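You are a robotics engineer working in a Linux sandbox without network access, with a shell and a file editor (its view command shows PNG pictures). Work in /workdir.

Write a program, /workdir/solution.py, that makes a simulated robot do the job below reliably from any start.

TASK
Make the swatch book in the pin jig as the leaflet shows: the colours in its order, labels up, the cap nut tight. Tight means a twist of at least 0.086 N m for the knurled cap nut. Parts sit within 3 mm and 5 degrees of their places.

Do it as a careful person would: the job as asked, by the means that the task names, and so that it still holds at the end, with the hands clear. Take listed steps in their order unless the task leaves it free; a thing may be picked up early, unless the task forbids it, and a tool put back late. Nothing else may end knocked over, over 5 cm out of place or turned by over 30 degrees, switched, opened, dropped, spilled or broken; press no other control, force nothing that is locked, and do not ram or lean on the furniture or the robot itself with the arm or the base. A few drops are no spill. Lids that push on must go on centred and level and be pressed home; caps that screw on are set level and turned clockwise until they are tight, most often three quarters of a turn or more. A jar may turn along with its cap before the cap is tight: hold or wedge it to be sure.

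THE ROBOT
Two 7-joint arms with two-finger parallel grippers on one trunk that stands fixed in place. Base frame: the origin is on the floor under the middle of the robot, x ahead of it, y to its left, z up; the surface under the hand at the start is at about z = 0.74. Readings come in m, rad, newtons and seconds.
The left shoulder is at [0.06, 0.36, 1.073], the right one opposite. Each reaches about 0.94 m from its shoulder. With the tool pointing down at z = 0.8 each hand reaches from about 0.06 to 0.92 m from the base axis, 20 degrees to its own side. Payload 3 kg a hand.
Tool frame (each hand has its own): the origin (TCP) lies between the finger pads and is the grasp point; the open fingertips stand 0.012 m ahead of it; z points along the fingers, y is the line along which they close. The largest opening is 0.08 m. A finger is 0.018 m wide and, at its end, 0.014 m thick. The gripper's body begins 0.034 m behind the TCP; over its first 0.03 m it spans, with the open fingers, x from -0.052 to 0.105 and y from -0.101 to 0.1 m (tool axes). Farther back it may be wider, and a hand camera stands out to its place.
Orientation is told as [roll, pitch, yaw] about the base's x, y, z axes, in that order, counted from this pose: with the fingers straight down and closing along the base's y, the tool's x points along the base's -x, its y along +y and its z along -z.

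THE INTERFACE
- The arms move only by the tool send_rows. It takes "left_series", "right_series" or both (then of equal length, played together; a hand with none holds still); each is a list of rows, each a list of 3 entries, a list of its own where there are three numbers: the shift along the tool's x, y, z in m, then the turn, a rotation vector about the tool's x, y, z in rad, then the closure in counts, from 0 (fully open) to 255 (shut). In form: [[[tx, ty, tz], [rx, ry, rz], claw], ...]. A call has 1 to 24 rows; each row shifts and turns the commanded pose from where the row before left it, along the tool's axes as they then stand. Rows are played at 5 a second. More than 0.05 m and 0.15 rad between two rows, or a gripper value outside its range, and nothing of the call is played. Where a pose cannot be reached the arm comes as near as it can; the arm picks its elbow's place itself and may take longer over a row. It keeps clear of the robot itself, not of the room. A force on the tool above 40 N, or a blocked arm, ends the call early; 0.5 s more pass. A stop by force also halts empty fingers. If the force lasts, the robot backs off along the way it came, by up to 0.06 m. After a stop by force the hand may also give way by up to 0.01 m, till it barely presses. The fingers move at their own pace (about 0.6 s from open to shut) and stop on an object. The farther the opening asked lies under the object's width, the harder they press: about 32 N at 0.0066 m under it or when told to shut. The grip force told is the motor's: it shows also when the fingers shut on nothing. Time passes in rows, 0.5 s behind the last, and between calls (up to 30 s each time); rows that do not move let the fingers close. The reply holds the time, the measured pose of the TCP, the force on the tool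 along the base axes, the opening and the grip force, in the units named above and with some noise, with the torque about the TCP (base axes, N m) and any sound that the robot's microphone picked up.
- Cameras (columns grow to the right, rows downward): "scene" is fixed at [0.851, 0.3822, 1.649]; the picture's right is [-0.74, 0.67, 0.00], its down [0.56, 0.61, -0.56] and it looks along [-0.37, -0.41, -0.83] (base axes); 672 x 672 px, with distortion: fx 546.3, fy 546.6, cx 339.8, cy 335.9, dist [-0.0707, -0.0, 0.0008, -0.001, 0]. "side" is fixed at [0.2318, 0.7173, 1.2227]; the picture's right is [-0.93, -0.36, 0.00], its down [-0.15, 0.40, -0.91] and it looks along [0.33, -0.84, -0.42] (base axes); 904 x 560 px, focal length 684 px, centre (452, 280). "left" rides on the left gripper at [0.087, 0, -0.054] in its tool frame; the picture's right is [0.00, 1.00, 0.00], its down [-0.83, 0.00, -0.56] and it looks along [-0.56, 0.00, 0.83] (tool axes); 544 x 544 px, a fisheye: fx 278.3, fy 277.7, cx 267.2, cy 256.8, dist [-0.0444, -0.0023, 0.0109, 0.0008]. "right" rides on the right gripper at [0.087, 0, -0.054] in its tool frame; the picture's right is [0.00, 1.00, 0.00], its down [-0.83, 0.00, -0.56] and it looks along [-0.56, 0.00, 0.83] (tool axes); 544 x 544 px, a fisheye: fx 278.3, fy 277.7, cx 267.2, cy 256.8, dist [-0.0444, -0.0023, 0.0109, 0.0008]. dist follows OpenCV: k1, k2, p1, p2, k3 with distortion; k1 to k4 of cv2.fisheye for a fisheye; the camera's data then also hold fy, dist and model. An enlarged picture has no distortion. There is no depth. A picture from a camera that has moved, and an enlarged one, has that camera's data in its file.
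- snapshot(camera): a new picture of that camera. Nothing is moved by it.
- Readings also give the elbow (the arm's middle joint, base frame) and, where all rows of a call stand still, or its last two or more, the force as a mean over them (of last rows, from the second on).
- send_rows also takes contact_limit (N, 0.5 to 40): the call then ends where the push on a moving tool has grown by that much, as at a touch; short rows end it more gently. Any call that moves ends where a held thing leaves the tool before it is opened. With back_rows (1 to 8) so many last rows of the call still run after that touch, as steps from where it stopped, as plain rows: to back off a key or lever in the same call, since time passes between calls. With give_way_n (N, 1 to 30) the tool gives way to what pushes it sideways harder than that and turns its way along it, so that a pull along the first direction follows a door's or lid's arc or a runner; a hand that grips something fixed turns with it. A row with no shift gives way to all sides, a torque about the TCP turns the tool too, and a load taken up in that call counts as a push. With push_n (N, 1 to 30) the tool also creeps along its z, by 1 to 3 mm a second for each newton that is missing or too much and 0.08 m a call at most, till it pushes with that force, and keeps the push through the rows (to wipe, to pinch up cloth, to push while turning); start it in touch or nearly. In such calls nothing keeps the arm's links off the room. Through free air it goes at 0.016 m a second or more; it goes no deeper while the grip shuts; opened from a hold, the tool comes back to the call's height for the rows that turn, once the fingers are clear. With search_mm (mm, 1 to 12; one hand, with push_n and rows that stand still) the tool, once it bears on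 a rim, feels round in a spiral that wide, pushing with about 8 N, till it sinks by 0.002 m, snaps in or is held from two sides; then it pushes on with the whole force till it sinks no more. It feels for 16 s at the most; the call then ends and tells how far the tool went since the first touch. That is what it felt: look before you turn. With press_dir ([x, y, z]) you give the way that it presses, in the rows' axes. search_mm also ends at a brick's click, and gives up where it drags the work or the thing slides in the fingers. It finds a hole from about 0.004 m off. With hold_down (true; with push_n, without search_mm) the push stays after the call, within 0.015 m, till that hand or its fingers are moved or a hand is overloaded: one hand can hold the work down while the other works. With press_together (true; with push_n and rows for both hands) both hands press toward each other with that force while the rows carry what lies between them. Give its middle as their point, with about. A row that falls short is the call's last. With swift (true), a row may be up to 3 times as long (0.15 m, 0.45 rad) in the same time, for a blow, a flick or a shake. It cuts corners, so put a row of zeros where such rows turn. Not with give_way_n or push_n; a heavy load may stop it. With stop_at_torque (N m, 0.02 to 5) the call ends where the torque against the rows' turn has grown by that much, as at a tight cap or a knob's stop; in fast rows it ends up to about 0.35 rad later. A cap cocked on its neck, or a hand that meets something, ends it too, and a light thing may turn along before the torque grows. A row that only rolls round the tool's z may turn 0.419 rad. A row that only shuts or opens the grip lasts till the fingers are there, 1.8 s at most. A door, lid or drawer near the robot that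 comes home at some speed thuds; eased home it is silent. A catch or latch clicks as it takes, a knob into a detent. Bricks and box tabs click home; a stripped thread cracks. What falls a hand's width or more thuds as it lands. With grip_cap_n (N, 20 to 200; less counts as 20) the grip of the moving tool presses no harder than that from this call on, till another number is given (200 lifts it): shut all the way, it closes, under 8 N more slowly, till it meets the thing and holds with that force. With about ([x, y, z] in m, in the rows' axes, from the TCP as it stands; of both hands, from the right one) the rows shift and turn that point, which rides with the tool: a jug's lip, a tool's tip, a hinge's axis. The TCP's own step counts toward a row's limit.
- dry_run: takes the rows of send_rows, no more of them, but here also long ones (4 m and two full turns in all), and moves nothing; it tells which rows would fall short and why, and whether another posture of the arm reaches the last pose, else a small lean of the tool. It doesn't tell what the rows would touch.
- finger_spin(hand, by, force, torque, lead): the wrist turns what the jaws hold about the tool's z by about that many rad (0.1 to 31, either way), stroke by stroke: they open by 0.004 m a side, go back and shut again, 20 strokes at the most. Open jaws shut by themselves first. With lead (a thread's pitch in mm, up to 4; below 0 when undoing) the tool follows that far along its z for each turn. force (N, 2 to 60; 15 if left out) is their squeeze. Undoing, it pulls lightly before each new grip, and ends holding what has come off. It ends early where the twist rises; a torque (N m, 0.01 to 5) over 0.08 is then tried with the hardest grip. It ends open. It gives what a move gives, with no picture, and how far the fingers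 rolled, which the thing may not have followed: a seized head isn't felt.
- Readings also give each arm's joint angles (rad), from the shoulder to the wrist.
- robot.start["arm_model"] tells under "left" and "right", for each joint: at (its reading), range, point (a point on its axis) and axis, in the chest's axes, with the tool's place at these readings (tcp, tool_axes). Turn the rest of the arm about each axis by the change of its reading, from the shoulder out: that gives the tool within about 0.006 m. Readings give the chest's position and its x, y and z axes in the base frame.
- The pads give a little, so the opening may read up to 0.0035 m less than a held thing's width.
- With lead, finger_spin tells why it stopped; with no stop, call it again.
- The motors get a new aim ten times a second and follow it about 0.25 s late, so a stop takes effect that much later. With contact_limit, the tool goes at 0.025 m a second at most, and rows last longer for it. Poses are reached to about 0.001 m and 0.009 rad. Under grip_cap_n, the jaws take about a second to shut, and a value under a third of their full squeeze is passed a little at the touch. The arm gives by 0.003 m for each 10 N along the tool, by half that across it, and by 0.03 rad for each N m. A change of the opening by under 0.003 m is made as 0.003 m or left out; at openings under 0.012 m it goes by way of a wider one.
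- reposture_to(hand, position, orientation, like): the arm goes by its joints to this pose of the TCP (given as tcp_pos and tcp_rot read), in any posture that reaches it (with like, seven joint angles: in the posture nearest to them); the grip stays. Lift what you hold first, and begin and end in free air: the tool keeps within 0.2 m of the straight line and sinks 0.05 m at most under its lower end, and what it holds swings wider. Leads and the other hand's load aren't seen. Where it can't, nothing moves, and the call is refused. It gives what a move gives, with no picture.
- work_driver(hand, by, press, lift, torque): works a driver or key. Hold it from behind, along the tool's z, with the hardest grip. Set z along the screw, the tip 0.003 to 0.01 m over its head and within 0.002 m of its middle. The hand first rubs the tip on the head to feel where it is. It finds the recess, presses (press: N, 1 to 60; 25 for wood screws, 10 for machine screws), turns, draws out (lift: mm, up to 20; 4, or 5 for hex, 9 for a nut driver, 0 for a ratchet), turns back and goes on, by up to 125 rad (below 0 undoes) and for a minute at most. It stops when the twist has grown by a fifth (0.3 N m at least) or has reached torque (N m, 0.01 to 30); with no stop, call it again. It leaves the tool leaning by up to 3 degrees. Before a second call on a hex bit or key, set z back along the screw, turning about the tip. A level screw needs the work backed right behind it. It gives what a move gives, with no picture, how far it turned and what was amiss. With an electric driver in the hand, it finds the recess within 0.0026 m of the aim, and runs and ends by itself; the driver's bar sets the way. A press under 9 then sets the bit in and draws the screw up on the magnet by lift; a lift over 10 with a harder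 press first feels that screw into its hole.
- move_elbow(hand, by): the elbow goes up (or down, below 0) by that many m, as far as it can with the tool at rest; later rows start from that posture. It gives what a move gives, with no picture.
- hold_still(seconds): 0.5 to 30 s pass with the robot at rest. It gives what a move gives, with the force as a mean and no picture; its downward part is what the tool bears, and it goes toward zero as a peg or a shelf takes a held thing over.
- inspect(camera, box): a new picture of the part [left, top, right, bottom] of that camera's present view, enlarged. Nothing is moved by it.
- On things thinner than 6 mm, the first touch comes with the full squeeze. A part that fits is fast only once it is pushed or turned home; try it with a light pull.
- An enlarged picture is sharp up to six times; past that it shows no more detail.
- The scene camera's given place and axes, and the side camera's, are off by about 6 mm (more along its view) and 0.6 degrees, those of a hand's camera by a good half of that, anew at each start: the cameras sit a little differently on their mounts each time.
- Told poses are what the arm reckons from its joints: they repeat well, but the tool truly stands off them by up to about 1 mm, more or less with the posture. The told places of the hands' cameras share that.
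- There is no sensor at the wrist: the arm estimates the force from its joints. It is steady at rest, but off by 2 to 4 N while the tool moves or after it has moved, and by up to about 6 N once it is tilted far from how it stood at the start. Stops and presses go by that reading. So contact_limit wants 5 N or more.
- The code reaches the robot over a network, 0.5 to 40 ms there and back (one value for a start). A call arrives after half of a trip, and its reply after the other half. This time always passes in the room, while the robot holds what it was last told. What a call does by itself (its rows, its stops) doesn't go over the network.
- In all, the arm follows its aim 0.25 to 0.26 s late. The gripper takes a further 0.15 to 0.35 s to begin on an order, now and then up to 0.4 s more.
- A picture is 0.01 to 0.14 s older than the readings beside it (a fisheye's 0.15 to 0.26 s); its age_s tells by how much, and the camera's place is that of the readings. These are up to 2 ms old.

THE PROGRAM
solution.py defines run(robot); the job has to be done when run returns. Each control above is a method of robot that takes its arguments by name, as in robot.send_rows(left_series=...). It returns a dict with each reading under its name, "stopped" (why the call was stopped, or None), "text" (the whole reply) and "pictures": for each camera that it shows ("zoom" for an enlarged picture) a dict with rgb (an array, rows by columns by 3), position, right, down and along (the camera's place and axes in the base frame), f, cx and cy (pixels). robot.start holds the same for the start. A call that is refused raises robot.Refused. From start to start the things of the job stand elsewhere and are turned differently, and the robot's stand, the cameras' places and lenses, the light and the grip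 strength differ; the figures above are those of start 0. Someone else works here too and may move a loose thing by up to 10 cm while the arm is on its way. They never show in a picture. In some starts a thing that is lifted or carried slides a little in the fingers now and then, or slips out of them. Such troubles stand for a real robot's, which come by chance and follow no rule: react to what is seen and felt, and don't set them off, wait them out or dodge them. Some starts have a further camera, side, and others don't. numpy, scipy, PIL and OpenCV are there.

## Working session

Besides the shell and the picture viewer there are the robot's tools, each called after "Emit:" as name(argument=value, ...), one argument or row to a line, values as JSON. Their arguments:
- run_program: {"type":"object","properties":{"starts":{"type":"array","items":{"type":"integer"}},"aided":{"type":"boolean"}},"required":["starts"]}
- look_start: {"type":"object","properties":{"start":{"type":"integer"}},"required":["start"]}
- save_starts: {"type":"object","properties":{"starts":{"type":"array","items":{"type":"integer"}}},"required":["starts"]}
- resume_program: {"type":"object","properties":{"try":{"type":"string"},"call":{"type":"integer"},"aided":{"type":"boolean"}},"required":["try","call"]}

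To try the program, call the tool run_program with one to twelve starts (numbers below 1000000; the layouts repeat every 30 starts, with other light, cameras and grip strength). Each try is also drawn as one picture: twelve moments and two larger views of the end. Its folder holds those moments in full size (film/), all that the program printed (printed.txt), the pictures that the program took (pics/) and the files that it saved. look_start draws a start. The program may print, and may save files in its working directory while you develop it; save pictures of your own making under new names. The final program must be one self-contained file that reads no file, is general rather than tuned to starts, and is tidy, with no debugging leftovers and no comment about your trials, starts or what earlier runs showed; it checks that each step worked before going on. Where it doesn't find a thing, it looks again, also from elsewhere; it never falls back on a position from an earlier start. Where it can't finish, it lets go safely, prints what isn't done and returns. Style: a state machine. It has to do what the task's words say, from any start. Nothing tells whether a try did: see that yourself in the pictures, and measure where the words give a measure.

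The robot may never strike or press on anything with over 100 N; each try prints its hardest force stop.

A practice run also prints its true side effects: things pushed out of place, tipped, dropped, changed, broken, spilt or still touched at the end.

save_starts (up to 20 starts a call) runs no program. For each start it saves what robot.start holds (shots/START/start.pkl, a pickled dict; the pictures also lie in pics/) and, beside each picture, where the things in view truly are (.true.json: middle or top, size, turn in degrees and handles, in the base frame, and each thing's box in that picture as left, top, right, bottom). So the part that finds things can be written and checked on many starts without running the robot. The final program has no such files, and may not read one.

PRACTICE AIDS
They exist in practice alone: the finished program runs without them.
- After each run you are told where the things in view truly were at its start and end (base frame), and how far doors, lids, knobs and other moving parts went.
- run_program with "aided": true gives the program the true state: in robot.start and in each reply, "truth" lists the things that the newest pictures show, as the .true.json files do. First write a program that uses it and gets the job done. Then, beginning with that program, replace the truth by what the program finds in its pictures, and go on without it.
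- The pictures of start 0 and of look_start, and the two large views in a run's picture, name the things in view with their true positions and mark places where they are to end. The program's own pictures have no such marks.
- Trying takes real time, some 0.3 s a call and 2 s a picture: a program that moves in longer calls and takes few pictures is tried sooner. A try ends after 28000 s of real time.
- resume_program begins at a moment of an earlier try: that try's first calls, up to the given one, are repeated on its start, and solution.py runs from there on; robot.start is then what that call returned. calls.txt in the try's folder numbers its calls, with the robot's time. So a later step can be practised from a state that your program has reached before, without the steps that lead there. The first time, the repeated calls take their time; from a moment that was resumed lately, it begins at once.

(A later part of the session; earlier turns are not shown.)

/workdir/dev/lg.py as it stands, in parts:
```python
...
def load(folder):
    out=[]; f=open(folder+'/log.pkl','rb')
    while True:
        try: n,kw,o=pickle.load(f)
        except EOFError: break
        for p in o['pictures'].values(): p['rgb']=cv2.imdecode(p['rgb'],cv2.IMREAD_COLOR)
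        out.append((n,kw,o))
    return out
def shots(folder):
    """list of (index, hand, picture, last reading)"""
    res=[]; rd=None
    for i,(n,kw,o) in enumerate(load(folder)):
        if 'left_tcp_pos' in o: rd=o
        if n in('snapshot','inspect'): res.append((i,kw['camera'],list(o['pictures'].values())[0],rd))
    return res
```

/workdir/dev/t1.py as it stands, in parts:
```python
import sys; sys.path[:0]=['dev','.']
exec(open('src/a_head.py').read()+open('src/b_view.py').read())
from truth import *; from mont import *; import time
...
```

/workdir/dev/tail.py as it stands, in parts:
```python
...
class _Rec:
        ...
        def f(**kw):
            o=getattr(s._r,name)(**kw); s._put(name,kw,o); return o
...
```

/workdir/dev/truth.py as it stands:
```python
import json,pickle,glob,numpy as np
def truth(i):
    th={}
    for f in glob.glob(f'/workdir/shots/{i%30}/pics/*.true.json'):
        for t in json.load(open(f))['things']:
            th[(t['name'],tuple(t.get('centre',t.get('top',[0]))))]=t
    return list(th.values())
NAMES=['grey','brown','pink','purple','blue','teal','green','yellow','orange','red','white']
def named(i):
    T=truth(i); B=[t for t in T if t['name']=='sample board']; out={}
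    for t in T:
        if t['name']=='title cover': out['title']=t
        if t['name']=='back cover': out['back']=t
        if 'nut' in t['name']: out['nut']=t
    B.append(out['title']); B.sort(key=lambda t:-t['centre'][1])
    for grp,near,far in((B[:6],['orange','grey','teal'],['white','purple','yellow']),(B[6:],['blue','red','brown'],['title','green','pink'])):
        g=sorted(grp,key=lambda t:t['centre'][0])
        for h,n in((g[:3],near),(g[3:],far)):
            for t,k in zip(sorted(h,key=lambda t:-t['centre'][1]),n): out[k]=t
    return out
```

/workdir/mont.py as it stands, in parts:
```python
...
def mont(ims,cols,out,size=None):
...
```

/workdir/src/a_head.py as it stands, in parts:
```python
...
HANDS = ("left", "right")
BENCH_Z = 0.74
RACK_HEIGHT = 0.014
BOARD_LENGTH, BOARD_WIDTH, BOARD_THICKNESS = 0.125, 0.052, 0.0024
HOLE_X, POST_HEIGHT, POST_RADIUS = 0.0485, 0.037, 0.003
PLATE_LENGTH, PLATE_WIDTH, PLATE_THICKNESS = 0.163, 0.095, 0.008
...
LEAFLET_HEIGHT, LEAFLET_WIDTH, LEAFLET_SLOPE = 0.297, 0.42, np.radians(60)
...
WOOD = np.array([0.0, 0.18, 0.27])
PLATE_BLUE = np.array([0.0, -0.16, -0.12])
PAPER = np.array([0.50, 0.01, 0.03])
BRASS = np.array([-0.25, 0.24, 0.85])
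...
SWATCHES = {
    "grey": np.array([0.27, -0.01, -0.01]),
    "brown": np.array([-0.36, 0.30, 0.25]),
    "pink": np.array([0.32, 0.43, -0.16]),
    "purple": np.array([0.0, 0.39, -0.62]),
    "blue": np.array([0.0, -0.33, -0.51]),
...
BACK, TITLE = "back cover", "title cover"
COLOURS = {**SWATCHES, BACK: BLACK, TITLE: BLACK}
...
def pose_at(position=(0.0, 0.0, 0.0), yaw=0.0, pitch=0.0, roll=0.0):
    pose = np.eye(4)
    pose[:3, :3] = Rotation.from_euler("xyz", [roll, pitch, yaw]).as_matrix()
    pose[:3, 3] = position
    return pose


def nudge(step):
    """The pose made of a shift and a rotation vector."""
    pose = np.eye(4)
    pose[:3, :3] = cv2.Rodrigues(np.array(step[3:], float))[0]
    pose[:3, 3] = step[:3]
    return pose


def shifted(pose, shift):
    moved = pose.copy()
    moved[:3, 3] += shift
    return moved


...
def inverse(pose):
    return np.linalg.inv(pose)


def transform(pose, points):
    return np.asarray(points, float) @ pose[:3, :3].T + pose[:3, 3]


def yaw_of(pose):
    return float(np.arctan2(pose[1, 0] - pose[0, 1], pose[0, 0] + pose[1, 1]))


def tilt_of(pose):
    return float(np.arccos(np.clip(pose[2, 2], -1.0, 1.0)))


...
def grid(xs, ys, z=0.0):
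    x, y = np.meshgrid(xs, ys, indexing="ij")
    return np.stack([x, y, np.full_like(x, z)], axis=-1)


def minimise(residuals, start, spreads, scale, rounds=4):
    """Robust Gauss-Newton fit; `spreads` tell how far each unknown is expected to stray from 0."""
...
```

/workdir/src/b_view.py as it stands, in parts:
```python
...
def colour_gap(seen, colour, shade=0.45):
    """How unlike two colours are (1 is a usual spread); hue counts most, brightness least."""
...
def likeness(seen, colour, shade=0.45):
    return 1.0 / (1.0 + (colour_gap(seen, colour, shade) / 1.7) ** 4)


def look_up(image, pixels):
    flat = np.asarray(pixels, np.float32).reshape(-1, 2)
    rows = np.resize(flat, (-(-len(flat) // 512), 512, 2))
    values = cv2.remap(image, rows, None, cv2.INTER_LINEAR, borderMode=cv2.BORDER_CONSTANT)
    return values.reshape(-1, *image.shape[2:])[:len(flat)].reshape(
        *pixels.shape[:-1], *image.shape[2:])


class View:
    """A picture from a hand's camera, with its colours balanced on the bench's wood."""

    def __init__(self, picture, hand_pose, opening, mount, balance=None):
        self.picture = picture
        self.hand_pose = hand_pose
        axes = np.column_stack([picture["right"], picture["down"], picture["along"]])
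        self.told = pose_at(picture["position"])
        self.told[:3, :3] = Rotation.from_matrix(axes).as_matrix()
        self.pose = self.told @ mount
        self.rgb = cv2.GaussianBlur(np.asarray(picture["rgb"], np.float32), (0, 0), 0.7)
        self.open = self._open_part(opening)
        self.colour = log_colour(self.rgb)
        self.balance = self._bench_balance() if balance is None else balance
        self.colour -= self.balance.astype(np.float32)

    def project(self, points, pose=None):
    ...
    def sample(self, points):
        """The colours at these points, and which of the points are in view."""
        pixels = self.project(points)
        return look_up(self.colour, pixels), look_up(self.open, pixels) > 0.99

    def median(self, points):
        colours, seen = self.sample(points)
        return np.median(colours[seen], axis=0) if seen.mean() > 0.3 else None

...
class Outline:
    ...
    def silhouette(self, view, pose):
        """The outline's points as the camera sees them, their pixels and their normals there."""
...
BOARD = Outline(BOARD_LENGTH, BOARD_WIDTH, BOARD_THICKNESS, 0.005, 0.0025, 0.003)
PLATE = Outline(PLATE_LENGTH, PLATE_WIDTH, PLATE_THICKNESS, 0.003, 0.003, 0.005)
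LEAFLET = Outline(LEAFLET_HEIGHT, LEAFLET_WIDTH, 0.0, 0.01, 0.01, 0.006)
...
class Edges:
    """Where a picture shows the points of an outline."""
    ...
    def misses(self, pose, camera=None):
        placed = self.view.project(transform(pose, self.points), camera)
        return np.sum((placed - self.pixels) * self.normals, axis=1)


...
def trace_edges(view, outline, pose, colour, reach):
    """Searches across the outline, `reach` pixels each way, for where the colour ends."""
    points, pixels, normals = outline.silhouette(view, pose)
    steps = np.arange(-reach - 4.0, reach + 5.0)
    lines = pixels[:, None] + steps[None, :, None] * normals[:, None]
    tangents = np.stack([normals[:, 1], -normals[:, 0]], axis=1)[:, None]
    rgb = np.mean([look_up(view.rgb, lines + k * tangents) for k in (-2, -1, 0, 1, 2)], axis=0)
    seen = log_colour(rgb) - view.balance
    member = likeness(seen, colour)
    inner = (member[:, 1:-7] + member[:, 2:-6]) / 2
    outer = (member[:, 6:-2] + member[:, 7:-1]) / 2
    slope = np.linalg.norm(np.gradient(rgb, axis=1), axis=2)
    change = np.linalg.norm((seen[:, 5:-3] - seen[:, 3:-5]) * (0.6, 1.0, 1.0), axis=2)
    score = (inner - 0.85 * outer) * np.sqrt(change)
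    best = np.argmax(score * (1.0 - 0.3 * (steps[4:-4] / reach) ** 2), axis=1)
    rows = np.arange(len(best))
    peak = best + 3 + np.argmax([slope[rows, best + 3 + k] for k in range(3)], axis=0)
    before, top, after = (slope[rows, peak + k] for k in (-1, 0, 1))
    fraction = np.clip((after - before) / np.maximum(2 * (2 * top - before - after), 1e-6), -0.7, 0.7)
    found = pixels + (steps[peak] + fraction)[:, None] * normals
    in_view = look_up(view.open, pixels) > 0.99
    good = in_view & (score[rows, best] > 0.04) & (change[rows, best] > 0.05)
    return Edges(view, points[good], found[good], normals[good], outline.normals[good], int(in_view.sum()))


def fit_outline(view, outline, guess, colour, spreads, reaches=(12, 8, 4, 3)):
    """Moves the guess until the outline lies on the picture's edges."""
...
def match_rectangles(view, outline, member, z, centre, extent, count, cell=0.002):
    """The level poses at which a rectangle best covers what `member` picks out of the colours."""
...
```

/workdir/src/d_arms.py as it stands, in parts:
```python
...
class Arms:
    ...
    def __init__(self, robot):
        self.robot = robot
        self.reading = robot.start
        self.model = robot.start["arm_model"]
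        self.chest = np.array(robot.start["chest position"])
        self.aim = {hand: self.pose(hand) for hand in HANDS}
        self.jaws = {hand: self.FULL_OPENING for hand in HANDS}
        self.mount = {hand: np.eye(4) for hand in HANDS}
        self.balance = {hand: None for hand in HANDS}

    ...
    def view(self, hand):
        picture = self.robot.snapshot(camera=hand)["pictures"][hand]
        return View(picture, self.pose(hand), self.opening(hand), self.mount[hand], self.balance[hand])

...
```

View /workdir/v/a.png

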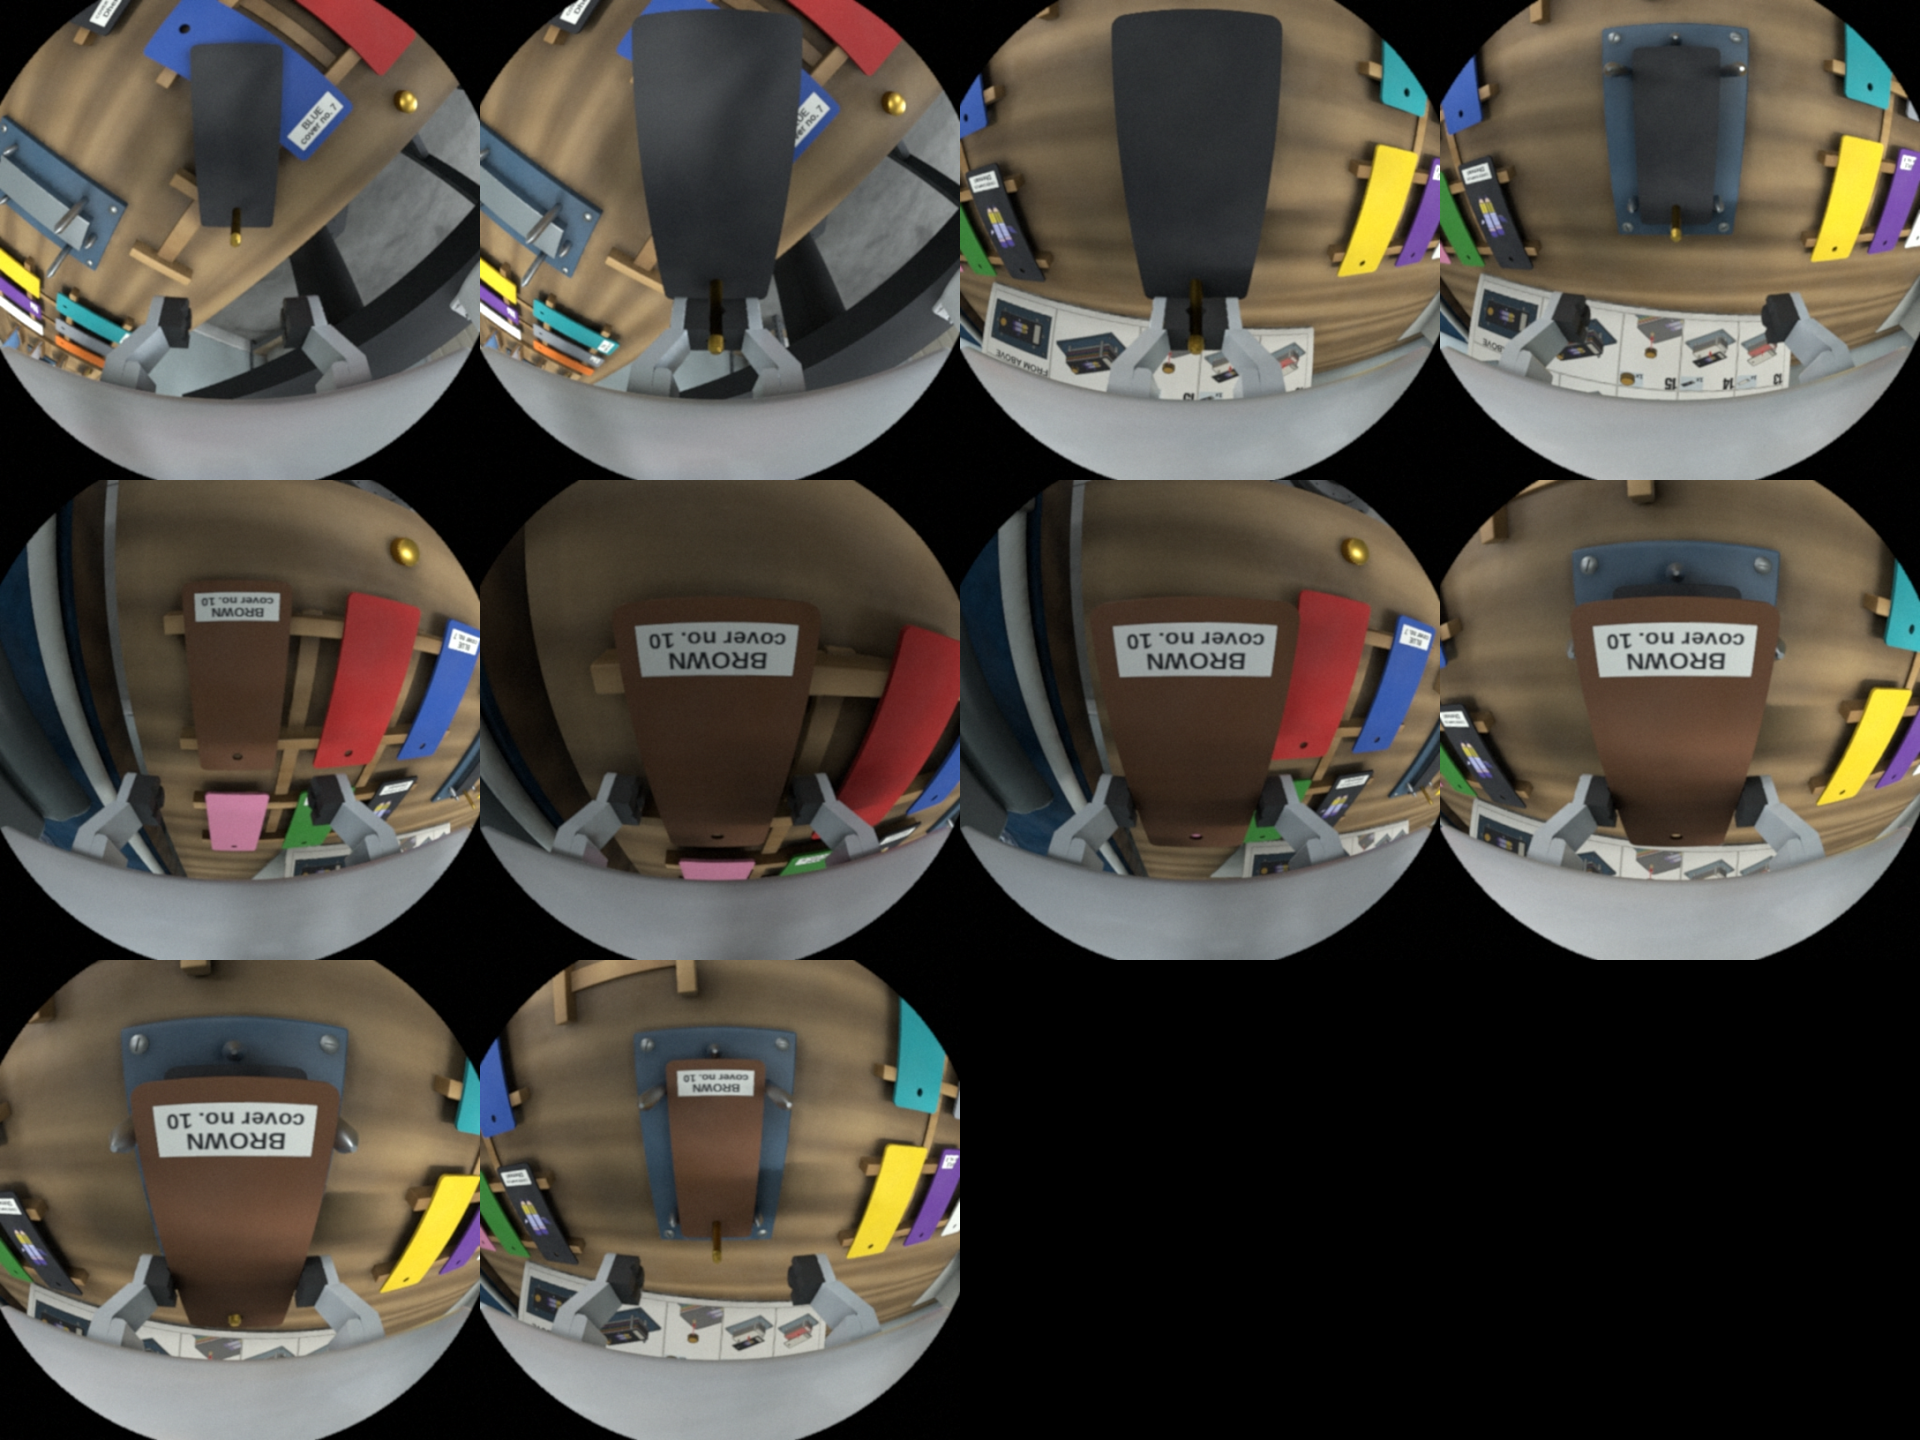

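```bash
cd /workdir && python - <<'EOF'
import re
s=open('src/b_view.py').read()
s=s.replace('''        axes = np.column_stack([picture["right"], picture["down"], picture["along"]])
        self.told = pose_at(picture["position"])
        self.told[:3, :3] = Rotation.from_matrix(axes).as_matrix()
        self.pose = self.told @ mount
''','''        self.pose = hand_pose @ mount
''')
s=s.replace('''    return Edges(view, points[good], found[good], normals[good], outline.normals[good], int(in_view.sum()))''',
'''    # Where a side face shows, it is uncertain which of its two edges was found.
    side_face = np.linalg.norm(pixels - view.project(transform(pose, outline.points)), axis=1)
    normals = normals / (1.0 + side_face[:, None])
    return Edges(view, points[good], found[good], normals[good], outline.normals[good], int(in_view.sum()))''')
open('src/b_view.py','w').write(s)
s=open('src/d_arms.py').read()
s=s.replace('''self.mount = {hand: np.eye(4) for hand in HANDS}''','''self.mount = {hand: inverse(self.pose(hand)) @ camera_pose(robot.start["pictures"][hand])
                      for hand in HANDS}''')
open('src/d_arms.py','w').write(s)
s=open('src/b_view.py').read()
s=s.replace('''class View:''','''def camera_pose(picture):
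    pose = pose_at(picture["position"])
    axes = np.column_stack([picture["right"], picture["down"], picture["along"]])
    pose[:3, :3] = Rotation.from_matrix(axes).as_matrix()
    return pose


class View:''')
open('src/b_view.py','w').write(s)
EOF
cat > dev/c.py <<'EOF'
import sys,os,glob; sys.path[:0]=['dev','.']
exec(''.join(open(f).read() for f in sorted(glob.glob('src/*.py'))))
from truth import *; from mont import *; from lg import *; import time
np.set_printoptions(precision=3,suppress=True,linewidth=170)
def hp(rd,h): return pose_at(rd[h+'_tcp_pos'],*rd[h+'_tcp_rot'][::-1])
NOM=pose_at((-.087,0,.054)); NOM[:3,:3]=Rotation.from_rotvec([1.882,1.880,.58]).as_matrix()
def mkview(s,mount=NOM,bal=None):
    i,h,p,rd=s; return View(p,hp(rd,h),rd[h+'_gripper_width'],mount,bal)
def sv(i,h):
    d=pickle.load(open(f'shots/{i}/start.pkl','rb'))
    return View(d['pictures'][h],hp(d,h),.08,NOM)
def draw(v,items,im=None):
    if im is None:
        im=v.picture['rgb'][...,::-1].copy(); im[v.open<1]//=2
    for o,p in items:
        for u in o.silhouette(v,p)[1][::2]: cv2.circle(im,tuple(np.int32(np.round(u))),0,(0,255,0),-1)
        if o is BOARD: cv2.circle(im,tuple(np.int32(np.round(v.project(transform(p,(HOLE_X,0,0)))))),5,(0,0,255),1)
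    return im
EOF
cat > dev/t2.py <<'EOF'
from c import *
JT={3:(.478,-.12,.748),7:(.478,-.07,.748),29:(.678,-.12,.748)}
for st in(3,7,29):
    S=shots(f'runs/008_start{st}')
    for h in HANDS:
        V=[mkview(s) for s in S if s[1]==h][:4]; jig=pose_at(JT[st])
        fits=[fit_outline(v,PLATE,jig,PLATE_BLUE,[.02,.02,.01,.01,.01,.05],(30,20,10,5,3)) for v in V]
        E=[trace_edges(v,PLATE,f.pose,f.colour,3) for v,f in zip(V,fits)]; P=[e.points.copy() for e in E]
        def res(x):
            for e,p in zip(E,P): e.points=p+e.sides*[x[12],x[13],0]
            return np.concatenate([e.misses(jig@nudge(x[6:12]),e.view.pose@nudge(x[:6])) for e in E])
        for fz,fd in((1e-5,1e-6),(1e-5,.002),(.01,.002)):
            sp=[.004,.004,.008]+[.006]*3+[.03,.03,fz,.001,.001,.1,fd,fd]
            x=minimise(res,minimise(res,np.zeros(14),sp,5.),sp,1.)
            print(st,h[0],np.round(x*1000,1),round(np.median(np.abs(res(x))),2))
EOF
python dev/t2.py
```

```text
3 l [-0.3  1.1 -6.8  0.5  3.2  5.9  0.3 -0.1 -0.   0.3 -0.2  0.7  0.   0. ] 0.13
3 l [-0.3  1.2 -7.2  0.2  3.1  6.   0.2 -0.1 -0.   0.3 -0.2  0.6  0.2  0.1] 0.13
3 l [-0.2  0.7 -7.3  1.3  2.7  6.2  0.2 -0.1 -1.3  0.3 -0.1  0.3  0.7  0.4] 0.13
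3 r [ 0.3  0.7  2.8 -2.3 -1.8 -2.3  0.4  0.1  0.   0.1  0.2  0.7 -0.   0. ] 0.17
3 r [ 0.4  1.3 -0.1 -2.7 -2.9 -1.3  0.4  0.2  0.   0.1  0.1 -0.7  1.4  0.8] 0.16
3 r [ 0.4  2.7 -0.3 -5.5 -2.9 -1.1  0.4  0.1  3.6  0.1 -0.1 -1.2  0.2  0.1] 0.11
7 l [ 4.8 -2.8  3.  -2.5  3.3 -2.2 -0.7  0.5  0.  -0.   0.3 -1.1 -0.   0. ] 0.17
7 l [ 4.8 -2.8  2.8 -2.5  3.4 -2.3 -0.7  0.5  0.  -0.   0.3 -1.   0.1  0.1] 0.17
7 l [ 4.8 -1.3  2.3 -5.   3.1 -1.5 -0.8  0.5  3.4 -0.   0.2 -1.9 -0.9 -0.5] 0.16
7 r [-1.5 -0.8  0.1  1.2  0.3  7.3 -0.  -0.1  0.   0.6  0.2 -6.6  0.   0. ] 0.29
7 r [-1.5 -0.6 -2.3 -0.2  0.4  7.4  0.  -0.1  0.   0.7  0.2 -6.2  1.2  0.7] 0.33
7 r [-1.7  1.6 -2.1 -4.4  2.5  4.7  0.  -0.   5.5  0.7  0.1 -3.3 -0.9 -0.5] 0.29
29 l [ 2.7  4.9 13.3 -6.4  0.2 -6.1 -0.2 -0.   0.   0.1  0.1  1.6  0.  -0. ] 0.21
29 l [ 2.7  4.9 13.  -6.9  0.1 -6.  -0.2 -0.   0.   0.1  0.2  1.6  0.2  0. ] 0.21
29 l [ 2.7  5.4 12.8 -7.9 -0.1 -5.6 -0.2 -0.   1.3  0.1  0.2  1.1 -0.2 -0.2] 0.2
29 r [ 1.5  1.6 -5.2  5.6 -0.5  2.2  0.8 -1.5  0.  -0.3 -0.2 -8.3  0.  -0. ] 0.22
29 r [ 1.6  1.7 -6.9  4.9 -0.8  2.   0.9 -1.5  0.  -0.3 -0.1 -8.4  0.8  0.4] 0.19
29 r [ 1.6  3.8 -7.6  1.9 -0.5  1.5  0.6 -1.5  4.8 -0.3 -0.3 -8.  -0.5 -0.4] 0.2
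```

```bash
cd /workdir && cat > src/c_find.py <<'EOF'


# ---------------------------------------------------------------- finding things

def find_jig(view):
    """The jig's plate in a wide view; its post's end is taken to be the one away from the robot."""
    guesses = match_rectangles(view, PLATE, lambda seen: likeness(seen, PLATE_BLUE),
                               BENCH_Z + PLATE_THICKNESS, view.hand_pose[:2, 3], 0.5, 3, 0.003)
    fits = [fit_outline(view, PLATE, guess, PLATE_BLUE, (0.02, 0.02, 0.003, 0.005, 0.005, 0.1), (8, 5, 3))
            for guess in guesses]
    return max((fit for fit in fits if fit.support > 0.6), key=lambda fit: fit.support, default=None)


def calibrate(views, jig):
    """The camera's true place in the hand and the jig's pose, from several views of its plate."""
    fits = [fit_outline(view, PLATE, jig, PLATE_BLUE, (0.02, 0.02, 0.01, 0.01, 0.01, 0.05), (30, 20, 10, 5, 3))
            for view in views]
    if min(fit.support for fit in fits) < 0.55:
        return None
    traces = [trace_edges(view, PLATE, fit.pose, fit.colour, 3) for view, fit in zip(views, fits)]

    def misses(x):
        return np.concatenate([edges.misses(jig @ nudge(x[6:]), edges.view.pose @ nudge(x[:6]))
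                               for edges in traces])

    spreads = (0.004, 0.004, 0.008, 0.006, 0.006, 0.006, 0.03, 0.03, 0.0001, 0.0001, 0.0001, 0.1)
    x = minimise(misses, minimise(misses, np.zeros(12), spreads, 5.0), spreads, 1.0)
    if np.median(np.abs(misses(x))) > 1.0:
        return None
    return inverse(views[0].hand_pose) @ views[0].pose @ nudge(x[:6]), jig @ nudge(x[6:])


def find_leaflet(view, jig):
    """The sheet that leans behind the jig; its x points up the page, its y to the page's left."""
    lean = pose_at(pitch=-LEAFLET_SLOPE) @ pose_at((LEAFLET_HEIGHT / 2, 0.0, 0.0))
    paper = (likeness(view.colour, PAPER) * view.open).astype(np.float32)
    inside = LEAFLET.within[::2]
    outside = (2 * LEAFLET.points - LEAFLET.within)[::2]
    feet = grid(jig[0, 3] + np.arange(0.1, 0.3, 0.006), jig[1, 3] + np.arange(-0.15, 0.15, 0.008), BENCH_Z)
    feet = feet.reshape(-1, 1, 3)
    guesses = []
    for yaw in np.radians(np.arange(-18, 19, 3)):
        turned = pose_at(yaw=yaw) @ lean
        score = np.mean(look_up(paper, view.project(feet + transform(turned, inside)))
                        - look_up(paper, view.project(feet + transform(turned, outside))), axis=1)
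        guesses.append((score.max(), shifted(turned, feet[score.argmax(), 0])))
    guess = max(guesses, key=lambda scored: scored[0])[1]
    fit = fit_outline(view, LEAFLET, guess, PAPER, (0.01, 0.02, 0.01, 0.05, 0.03, 0.03), (8, 5, 3))
    return fit
EOF
cat > dev/t3.py <<'EOF'
from c import *
JT={3:(.478,-.12,.748),7:(.478,-.07,.748),29:(.678,-.12,.748)}
ims=[]
for st in(3,7,29):
    S=[s for s in shots(f'runs/008_start{st}') if s[1]=='right']
    V=[mkview(s) for s in S[:3]]; M,J=calibrate(V,pose_at(JT[st])); bal=np.mean([v.balance for v in V],0)
    v=mkview(S[4],M,bal); t=time.time(); f=find_leaflet(v,J); print(time.time()-t,f.support,f.colour,transform(f.pose,(-.1485,0,0))-J[:3,3],np.degrees(tilt_of(f.pose)))
    g=grid(np.linspace(.1485,-.1485,446),np.linspace(.21,-.21,630))
    im=look_up(v.picture['rgb'],v.project(transform(f.pose,g)))[...,::-1].copy()
    for k in range(2,13):
        u,w=.022+.1595*(k%6)+.088,.233+.29*(k//6); cv2.rectangle(im,(int(u*630)-12,int(w*446)-6),(int(u*630)+12,int(w*446)+6),(0,0,0),1)
    ims+=[im]
mont(ims,3,'v/a.png')
EOF
python dev/t3.py
```

```text
0.23411035537719727 0.9416666666666667 [0.554 0.023 0.047] [ 0.151 -0.073 -0.003] 60.829554749344155
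0.21238040924072266 1.0 [0.408 0.023 0.029] [ 0.2   -0.018 -0.002] 60.87037858014069
0.21953916549682617 1.0 [0.643 0.015 0.04 ] [ 0.16   0.099 -0.001] 60.5732535191389
```

View /workdir/v/a.png

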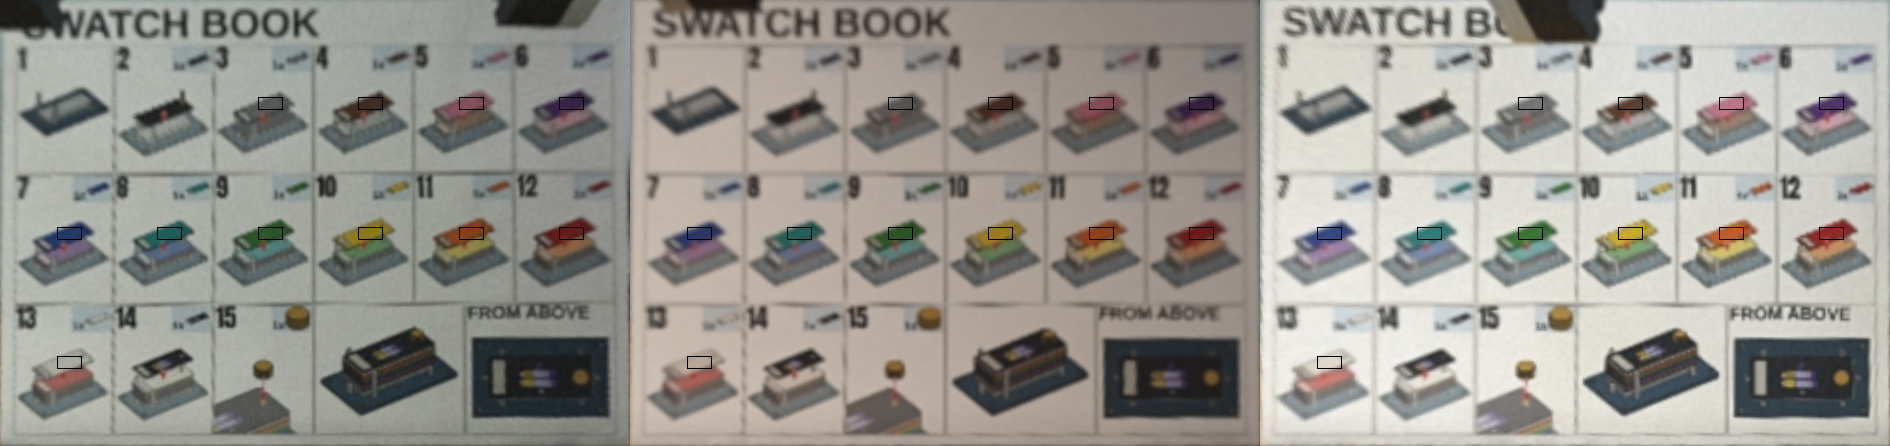

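```bash
cd /workdir && python - <<'EOF'
s=open('src/c_find.py').read()
s=s.replace('''(8, 5, 3))
    return fit
''','''(8, 5, 3))
    return fit if fit.support > 0.6 else None


def read_order(view, leaflet):
    """The swatches in the order of the leaflet's steps, which stand six to a row from the third on."""
    colours = []
    for step in range(2, 2 + len(SWATCHES)):
        row, column = divmod(step, 6)
        x, y = LEAFLET_HEIGHT * (0.272 - 0.29 * row), LEAFLET_WIDTH * (0.388 - 0.1595 * column)
        patch = grid(x + np.linspace(-0.002, 0.002, 3), y + np.linspace(-0.005, 0.005, 7))
        colours.append(view.median(transform(leaflet.pose, patch)))
    if any(colour is None for colour in colours):
        return None
    printed = np.array(colours) - leaflet.colour + SWATCHES["white"]
    gaps = np.stack([colour_gap(printed, colour, 0.3) for colour in SWATCHES.values()], axis=1)
    steps, swatches = linear_sum_assignment(gaps)
    print(gaps[steps, swatches])#DEV
    return [list(SWATCHES)[index] for index in swatches] if gaps[steps, swatches].max() < 4.0 else None


def circle(radius, centre=(0.0, 0.0, 0.0), count=16):
    angles = np.arange(count) * 2 * np.pi / count
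    return centre + radius * np.stack([np.cos(angles), np.sin(angles), np.zeros(count)], axis=1)


def brassiness(seen):
    """From 0 to 1: brass is much yellower than the bench, in light as in shade."""
    yellow = np.clip((seen[..., 2] - WOOD[2] - 0.12) / 0.2, 0.0, 1.0)
    return yellow * (np.abs(seen[..., 1] - BRASS[1]) < 0.2)


def post_evidence(view, pose):
    """How much of a brass post stands where this pose of the back cover puts it."""
    axis = np.linspace((HOLE_X, 0.0, 0.008), (HOLE_X, 0.0, POST_HEIGHT), 12)
    colours, seen = view.sample(transform(pose, axis[:, None] + circle(0.002, count=6)))
    return float(np.mean(np.max(brassiness(colours) * seen, axis=1)))


def hole_evidence(view, pose, colour):
    """How clearly a spot unlike the board, ringed by the board's colour, lies at the hole's place."""
    centres = grid(HOLE_X + np.linspace(-0.002, 0.002, 5), np.linspace(-0.001, 0.001, 3)).reshape(-1, 1, 3)
    spot, seen = view.sample(transform(pose, circle(0.001, centres)))
    ring, _ = view.sample(transform(pose, circle(0.0075, centres)))
    rim = np.median(ring, axis=1, keepdims=True)
    contrast = np.linalg.norm(spot - rim, axis=2).mean(axis=1)
    unrest = np.linalg.norm(ring - rim, axis=2).max(axis=1)
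    return float(np.max((contrast - unrest) * likeness(rim[:, 0], colour) * seen.all(axis=1)))


def name_of(view, fit):
    """Which part a fitted board is."""
    name = min(COLOURS, key=lambda part: colour_gap(fit.colour, COLOURS[part]))
    if name not in ("grey", BACK, TITLE):
        return name
    face = grid(np.linspace(-0.02, 0.03, 20), np.linspace(-0.012, 0.012, 12))
    colours, seen = view.sample(transform(fit.pose, face))
    pictured = np.mean(seen & (np.linalg.norm((colours - fit.colour)[..., 1:], axis=-1) > 0.15)) > 0.15
    return TITLE if pictured else name


def fit_board(view, guess, colour):
    """Fits a loose board and turns its frame so that x points to the hole or post."""
    fit = fit_outline(view, BOARD, guess, colour, (0.01, 0.01, 0.008, 0.08, 0.08, 0.1), (8, 6, 4, 3))
    name = name_of(view, fit)
    poses = (fit.pose, fit.pose @ pose_at(yaw=np.pi))
    evidence = [post_evidence(view, pose) if name == BACK else hole_evidence(view, pose, fit.colour)
                for pose in poses]
    fit.pose = poses[int(np.argmax(evidence))]
    fit.evidence = sorted(evidence)#DEV
    return name, fit


def find_boards(view, names, centre, extent):
    """The best fit for each of the named parts that shows round this place."""
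    found = {}
    for wanted in names:
        colour = COLOURS[wanted]
        for guess in match_rectangles(view, BOARD, lambda seen: likeness(seen, colour, 0.3),
                                      BENCH_Z + RACK_HEIGHT + BOARD_THICKNESS, centre, extent, 4):
            name, fit = fit_board(view, guess, colour)
            if name in names and fit.support > max(0.4, found[name].support if name in found else 0.0):
                found[name] = fit
    return found
''')
open('src/c_find.py','w').write(s)
EOF
cat > dev/t3.py <<'EOF'
from c import *
JT={3:(.478,-.12,.748),7:(.478,-.07,.748),29:(.678,-.12,.748)}
ims=[]
for st in(3,7,29):
  T=named(st)
  for h in HANDS:
    S=[s for s in shots(f'runs/008_start{st}') if s[1]==h]
    V=[mkview(s) for s in S[:3]]; M,J=calibrate(V,pose_at(JT[st])); bal=np.mean([v.balance for v in V],0)
    if h=='right': v=mkview(S[4],M,bal); print(read_order(v,find_leaflet(v,J)))
    v=mkview(S[-1],M); t=time.time(); F=find_boards(v,list(COLOURS),v.hand_pose[:2,3],.25); print(time.time()-t,bal,v.balance)
    for n,f in F.items(): print(' ',n,round(f.support,2),f.colour-COLOURS[n],(f.pose[:3,3]-T[n.split()[0]]['centre'])*1000,np.degrees([yaw_of(f.pose),tilt_of(f.pose)]).round(1),np.array(f.evidence))
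    ims.append(draw(v,[(BOARD,f.pose) for f in F.values()]))
mont(ims,3,'v/a.png')
EOF
python dev/t3.py
```

```text
1.8387377262115479 [ 4.402 -0.086 -0.016] [ 4.512 -0.071  0.001]
  grey 1.0 [ 0.03  -0.018 -0.03 ] [0.07  0.186 1.966] [1.2 0.6] [-0.042  1.443]
  white 1.0 [ 0.078 -0.005 -0.025] [-0.029  0.355  1.996] [0.3 0.6] [-0.103  1.305]
  brown 0.75 [ 0.246 -0.126 -0.005] [110.22  690.265  -8.917] [180.    3.6] [-0.032 -0.027]
  purple 1.0 [ 0.057 -0.029 -0.014] [-0.404  0.464  2.519] [2.  1.3] [-0.046  0.949]
  blue 0.44 [0.196 0.064 0.26 ] [193.607 626.671  21.687] [42.5 12. ] [-0.085 -0.016]
  teal 1.0 [ 0.094  0.086 -0.023] [ 0.869 -0.537  0.634] [0.8 1.2] [-0.008  1.561]
  yellow 1.0 [ 0.024  0.012 -0.034] [ 2.392 -0.502 -0.402] [0.1 0. ] [-0.023  0.979]
  orange 1.0 [-0.087  0.012 -0.047] [0.186 0.213 1.198] [1.6 0.3] [-0.021  1.605]
  back cover 0.68 [ 0.175 -0.012  0.034] [-118.594  493.778  -17.59 ] [89.7  1.3] [0. 0.]
[0.59  0.581 0.957 0.652 0.573 0.603 0.423 0.481 1.05  0.371 0.642]
['grey', 'brown', 'pink', 'purple', 'blue', 'teal', 'green', 'yellow', 'orange', 'red', 'white']
1.8386645317077637 [ 4.517 -0.04  -0.007] [ 4.394 -0.043 -0.017]
  grey 0.99 [ 0.242 -0.032  0.008] [ 100.679 -202.933  -16.932] [-4.8 12.2] [-0.031 -0.008]
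  brown 0.85 [ 0.135 -0.023 -0.008] [22.36   4.078 18.522] [-177.4   11.7] [-0.122 -0.011]
  pink 1.0 [ 0.214 -0.004  0.006] [ 0.395 -1.001  3.291] [-0.8  0.8] [-0.026  0.83 ]
  blue 0.59 [0.263 0.059 0.02 ] [ 0.532 -0.206  1.664] [0.5 0.3] [0.    1.342]
  green 1.0 [ 0.254  0.078 -0.055] [ 0.551 -1.242  3.328] [1.9 1. ] [-0.025  0.867]
  red 0.88 [ 0.309 -0.06   0.008] [ 0.896 -0.386  2.509] [1.2 0.4] [-0.003  1.313]
  white 0.62 [-0.089  0.015  0.021] [ 106.648 -419.462   -2.691] [84.7  4.4] [-0.019 -0.   ]
  title cover 0.99 [0.199 0.012 0.02 ] [ 2.756 -0.183 -0.959] [0.9 0.4] [-0.024  0.717]
2.138500213623047 [4.724 0.    0.031] [4.823 0.002 0.039]
  grey 1.0 [-0.114 -0.008 -0.035] [-0.176  0.01   1.766] [1.4 0.5] [-0.089  1.319]
  white 1.0 [-0.039  0.001 -0.05 ] [-0.611 -0.029  2.244] [0.7 0.8] [-0.149  0.803]
  brown 0.45 [-0.044 -0.137 -0.045] [ 60.654 616.861  -9.389] [91.5  3.4] [-0.176 -0.005]
  purple 1.0 [ 0.036 -0.018 -0.014] [-0.769  0.103  2.836] [2.4 1.3] [-0.028  0.931]
  teal 1.0 [ 0.025  0.127 -0.035] [-0.001 -0.278  1.046] [0.9 1.6] [-0.008  1.57 ]
  yellow 1.0 [ 0.022 -0.024 -0.186] [ 1.042 -0.529  0.098] [0.2 0.4] [-0.024  1.075]
  orange 1.0 [-0.153 -0.01  -0.087] [-0.419  1.179  1.363] [1.9 0.5] [-0.017  1.708]
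  back cover 0.68 [0.031 0.006 0.024] [-99.464 605.23  -17.514] [89.1  2.2] [0. 0.]
[0.741 0.851 0.974 0.986 0.804 0.791 0.535 0.288 1.029 0.247 0.763]
['grey', 'brown', 'pink', 'purple', 'blue', 'teal', 'green', 'yellow', 'orange', 'red', 'white']
2.0878612995147705 [4.635 0.041 0.026] [4.426 0.042 0.01 ]
  grey 0.98 [ 0.196 -0.03  -0.004] [ 120.633 -226.066  -18.513] [-4.6 12.5] [-0.032 -0.014]
  back cover 0.97 [ 0.263  0.007 -0.013] [  0.516  -0.879 -17.65 ] [-99.9   0.1] [0.    0.972]
  brown 0.74 [ 0.165 -0.022 -0.032] [43.102 -6.66  -4.322] [-8.6 12.9] [-0.023 -0.023]
  pink 1.0 [ 0.127 -0.008 -0.006] [ 0.291 -0.153  3.401] [-8.3  0.8] [-0.043  0.756]
  blue 1.0 [0.312 0.081 0.045] [ 0.597 -0.633  0.862] [-7.2  1.2] [-0.005  1.193]
  green 1.0 [ 0.238  0.079 -0.061] [ 0.432 -1.132  2.804] [-5.5  0.9] [-0.035  0.853]
  red 0.81 [ 0.313 -0.098 -0.001] [ 1.035 -0.684  2.097] [-6.   1.3] [-0.478  1.177]
  title cover 0.96 [0.131 0.043 0.027] [-2.454  0.072  1.203] [-8.5  3.1] [-0.102  0.506]
2.155590057373047 [ 4.654 -0.019 -0.025] [ 4.814 -0.009 -0.012]
  grey 1.0 [-0.059 -0.015 -0.028] [-0.563 -0.124  1.144] [1.3 0.5] [-0.087  1.419]
  brown 0.52 [-0.035 -0.139 -0.022] [ 91.126 496.862  -7.802] [89.2 10.2] [-0.535 -0.278]
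  purple 1.0 [ 0.111 -0.025 -0.001] [-0.5   -0.567  2.062] [2.1 0.9] [-0.04   0.646]
  teal 1.0 [ 0.106  0.122 -0.019] [-0.708 -0.293  1.234] [0.8 1.5] [-0.007  1.205]
  yellow 1.0 [ 0.065 -0.034 -0.196] [ 0.286 -1.414  0.127] [0.2 0.4] [-0.042  0.892]
  orange 1.0 [-0.198 -0.013 -0.081] [-0.353 -0.041  2.654] [1.6 1.2] [-0.029  1.203]
  white 1.0 [ 0.036 -0.001 -0.035] [-2.415 -1.031  5.069] [0.2 1.7] [-0.067  0.626]
[0.855 0.899 0.793 0.859 0.899 0.835 0.557 0.436 0.839 0.281 0.413]
['grey', 'brown', 'pink', 'purple', 'blue', 'teal', 'green', 'yellow', 'orange', 'red', 'white']
1.8039214611053467 [ 4.719 -0.006 -0.006] [ 4.579 -0.02  -0.018]
  grey 1.0 [ 0.179 -0.015  0.005] [ 113.957 -167.18   -19.108] [-5.2 12.6] [-0.024 -0.012]
  back cover 0.92 [ 0.259  0.025 -0.004] [  0.928  -1.499 -17.051] [56.5  0.4] [0.   0.84]
  brown 0.75 [ 0.109 -0.033 -0.034] [20.899 -1.446 13.698] [179.3  12.5] [-0.034 -0.005]
  pink 1.0 [ 0.242 -0.02   0.01 ] [-0.204 -1.986  3.056] [-4.6  1. ] [-0.012  0.75 ]
  blue 0.95 [0.304 0.081 0.045] [ 1.515 -1.087  1.182] [-1.4  1.2] [-0.011  1.272]
  green 1.0 [ 0.292  0.085 -0.059] [ 0.871 -2.487  2.436] [-1.8  1.2] [-0.044  0.953]
  red 0.64 [ 0.276 -0.094  0.007] [ 0.409 -1.505  1.132] [-2.8  1.3] [-0.005  0.097]
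  white 0.82 [-0.427  0.002 -0.009] [-293.445 -530.905    7.126] [89.9  0.7] [-0.052 -0.002]
  title cover 0.95 [0.158 0.046 0.032] [-1.854 -1.459  0.183] [-5.1  3.2] [-0.125  0.469]
```

View /workdir/v/a.png

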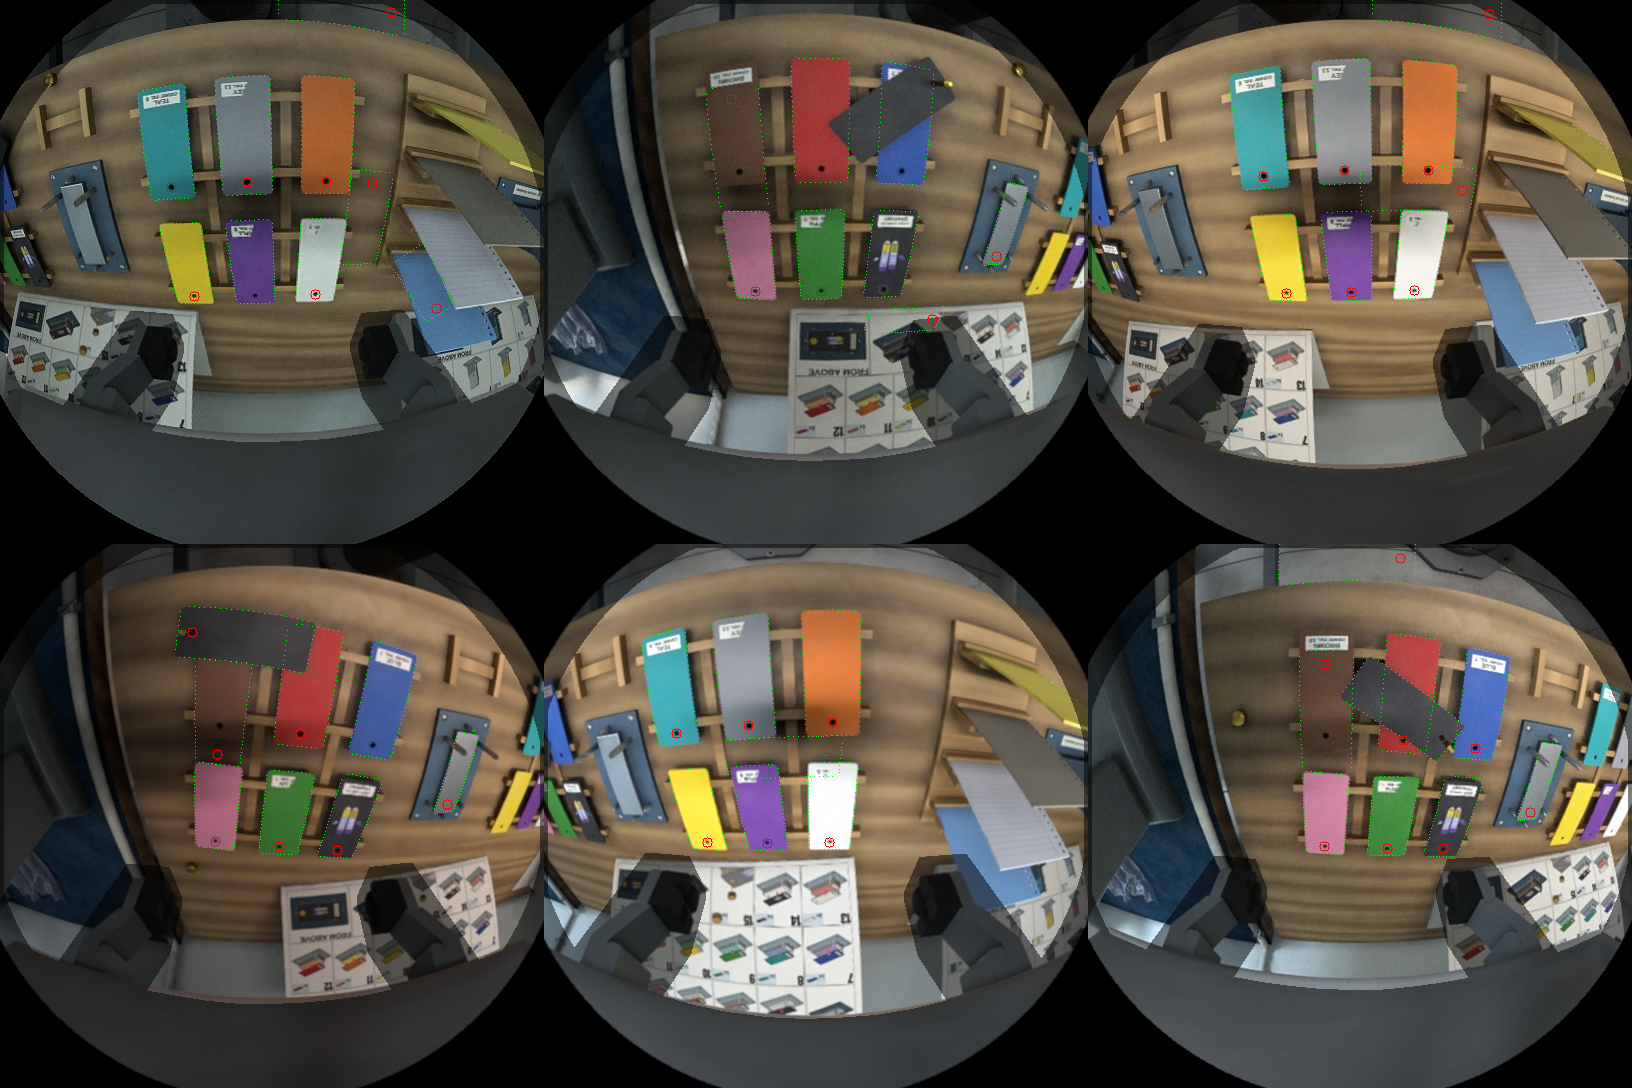

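```bash
cd /workdir && cat >> dev/c.py <<'EOF'
def jig_true(i):
    fw=[t for t in truth(i) if t['name']=='stitcher flywheel' or t['name']=='stitcher driver']
    t=fw[0]; ref={'stitcher flywheel':(.59,-.588),'stitcher driver':(.484,-.686)}[t['name']]
    return np.round((np.array(t['centre'][:2])-ref)/.05)*.05+(.628,-.07)
EOF
cat > dev/t4.py <<'EOF'
from c import *
print(named(0)['back'])
for i in range(30):
    T=named(i)
    try: J=jig_true(i)
    except Exception as e: print(i,'?'); continue
    r=lambda n:np.round((np.array(T[n]['centre'][:2])-J)*1000).astype(int).tolist()
    print(i,J,'brown',r('brown'),'pink',r('pink'),'orange',r('orange'),'white',r('white'),'back',r('back'),round(T['back'].get('turn',T['back'].get('yaw_deg',0))+90),'nut',r('nut'))
EOF
python dev/t4.py
```

```text
{'name': 'back cover', 'centre': [0.51, -0.211, 0.775], 'size': [0.052, 0.125, 0.039], 'yaw': 39.0, 'tilt': 2, 'foot_top_z': [0.753, 0.797], 'box': [50, 157, 107, 237]}
0 [ 0.628 -0.07 ] brown [-88, -347] pink [68, -339] orange [-118, 311] white [37, 319] back [-118, -141] 90 nut [-188, -253]
1 ?
2 ?
3 [ 0.478 -0.12 ] brown [-103, -328] pink [53, -325] orange [-93, 304] white [63, 307] back [-122, -176] 90 nut [-204, -17]
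4 ?
5 ?
6 ?
7 [ 0.478 -0.07 ] brown [-100, -291] pink [55, -310] orange [-112, 327] white [44, 332] back [-141, -270] 90 nut [171, -364]
8 ?
9 ?
10 ?
11 [ 0.628 -0.07 ] brown [-137, -303] pink [19, -315] orange [-96, 283] white [60, 283] back [-124, -304] 90 nut [61, -389]
12 ?
13 [ 0.678 -0.07 ] brown [-133, -335] pink [23, -331] orange [-127, 303] white [28, 320] back [-130, -304] 90 nut [230, -253]
14 [ 0.578 -0.12 ] brown [-123, -298] pink [31, -324] orange [-86, 331] white [69, 320] back [-39, -341] 90 nut [-6, -62]
15 [ 0.478 -0.07 ] brown [-129, -284] pink [27, -290] orange [-73, 327] white [82, 312] back [-166, -278] 90 nut [136, -254]
16 ?
17 ?
18 ?
19 ?
20 ?
21 ?
22 ?
23 ?
24 ?
25 ?
26 [ 0.578 -0.07 ] brown [-124, -332] pink [31, -321] orange [-129, 285] white [27, 286] back [-105, -276] 90 nut [-78, -409]
27 ?
28 ?
29 ?
```

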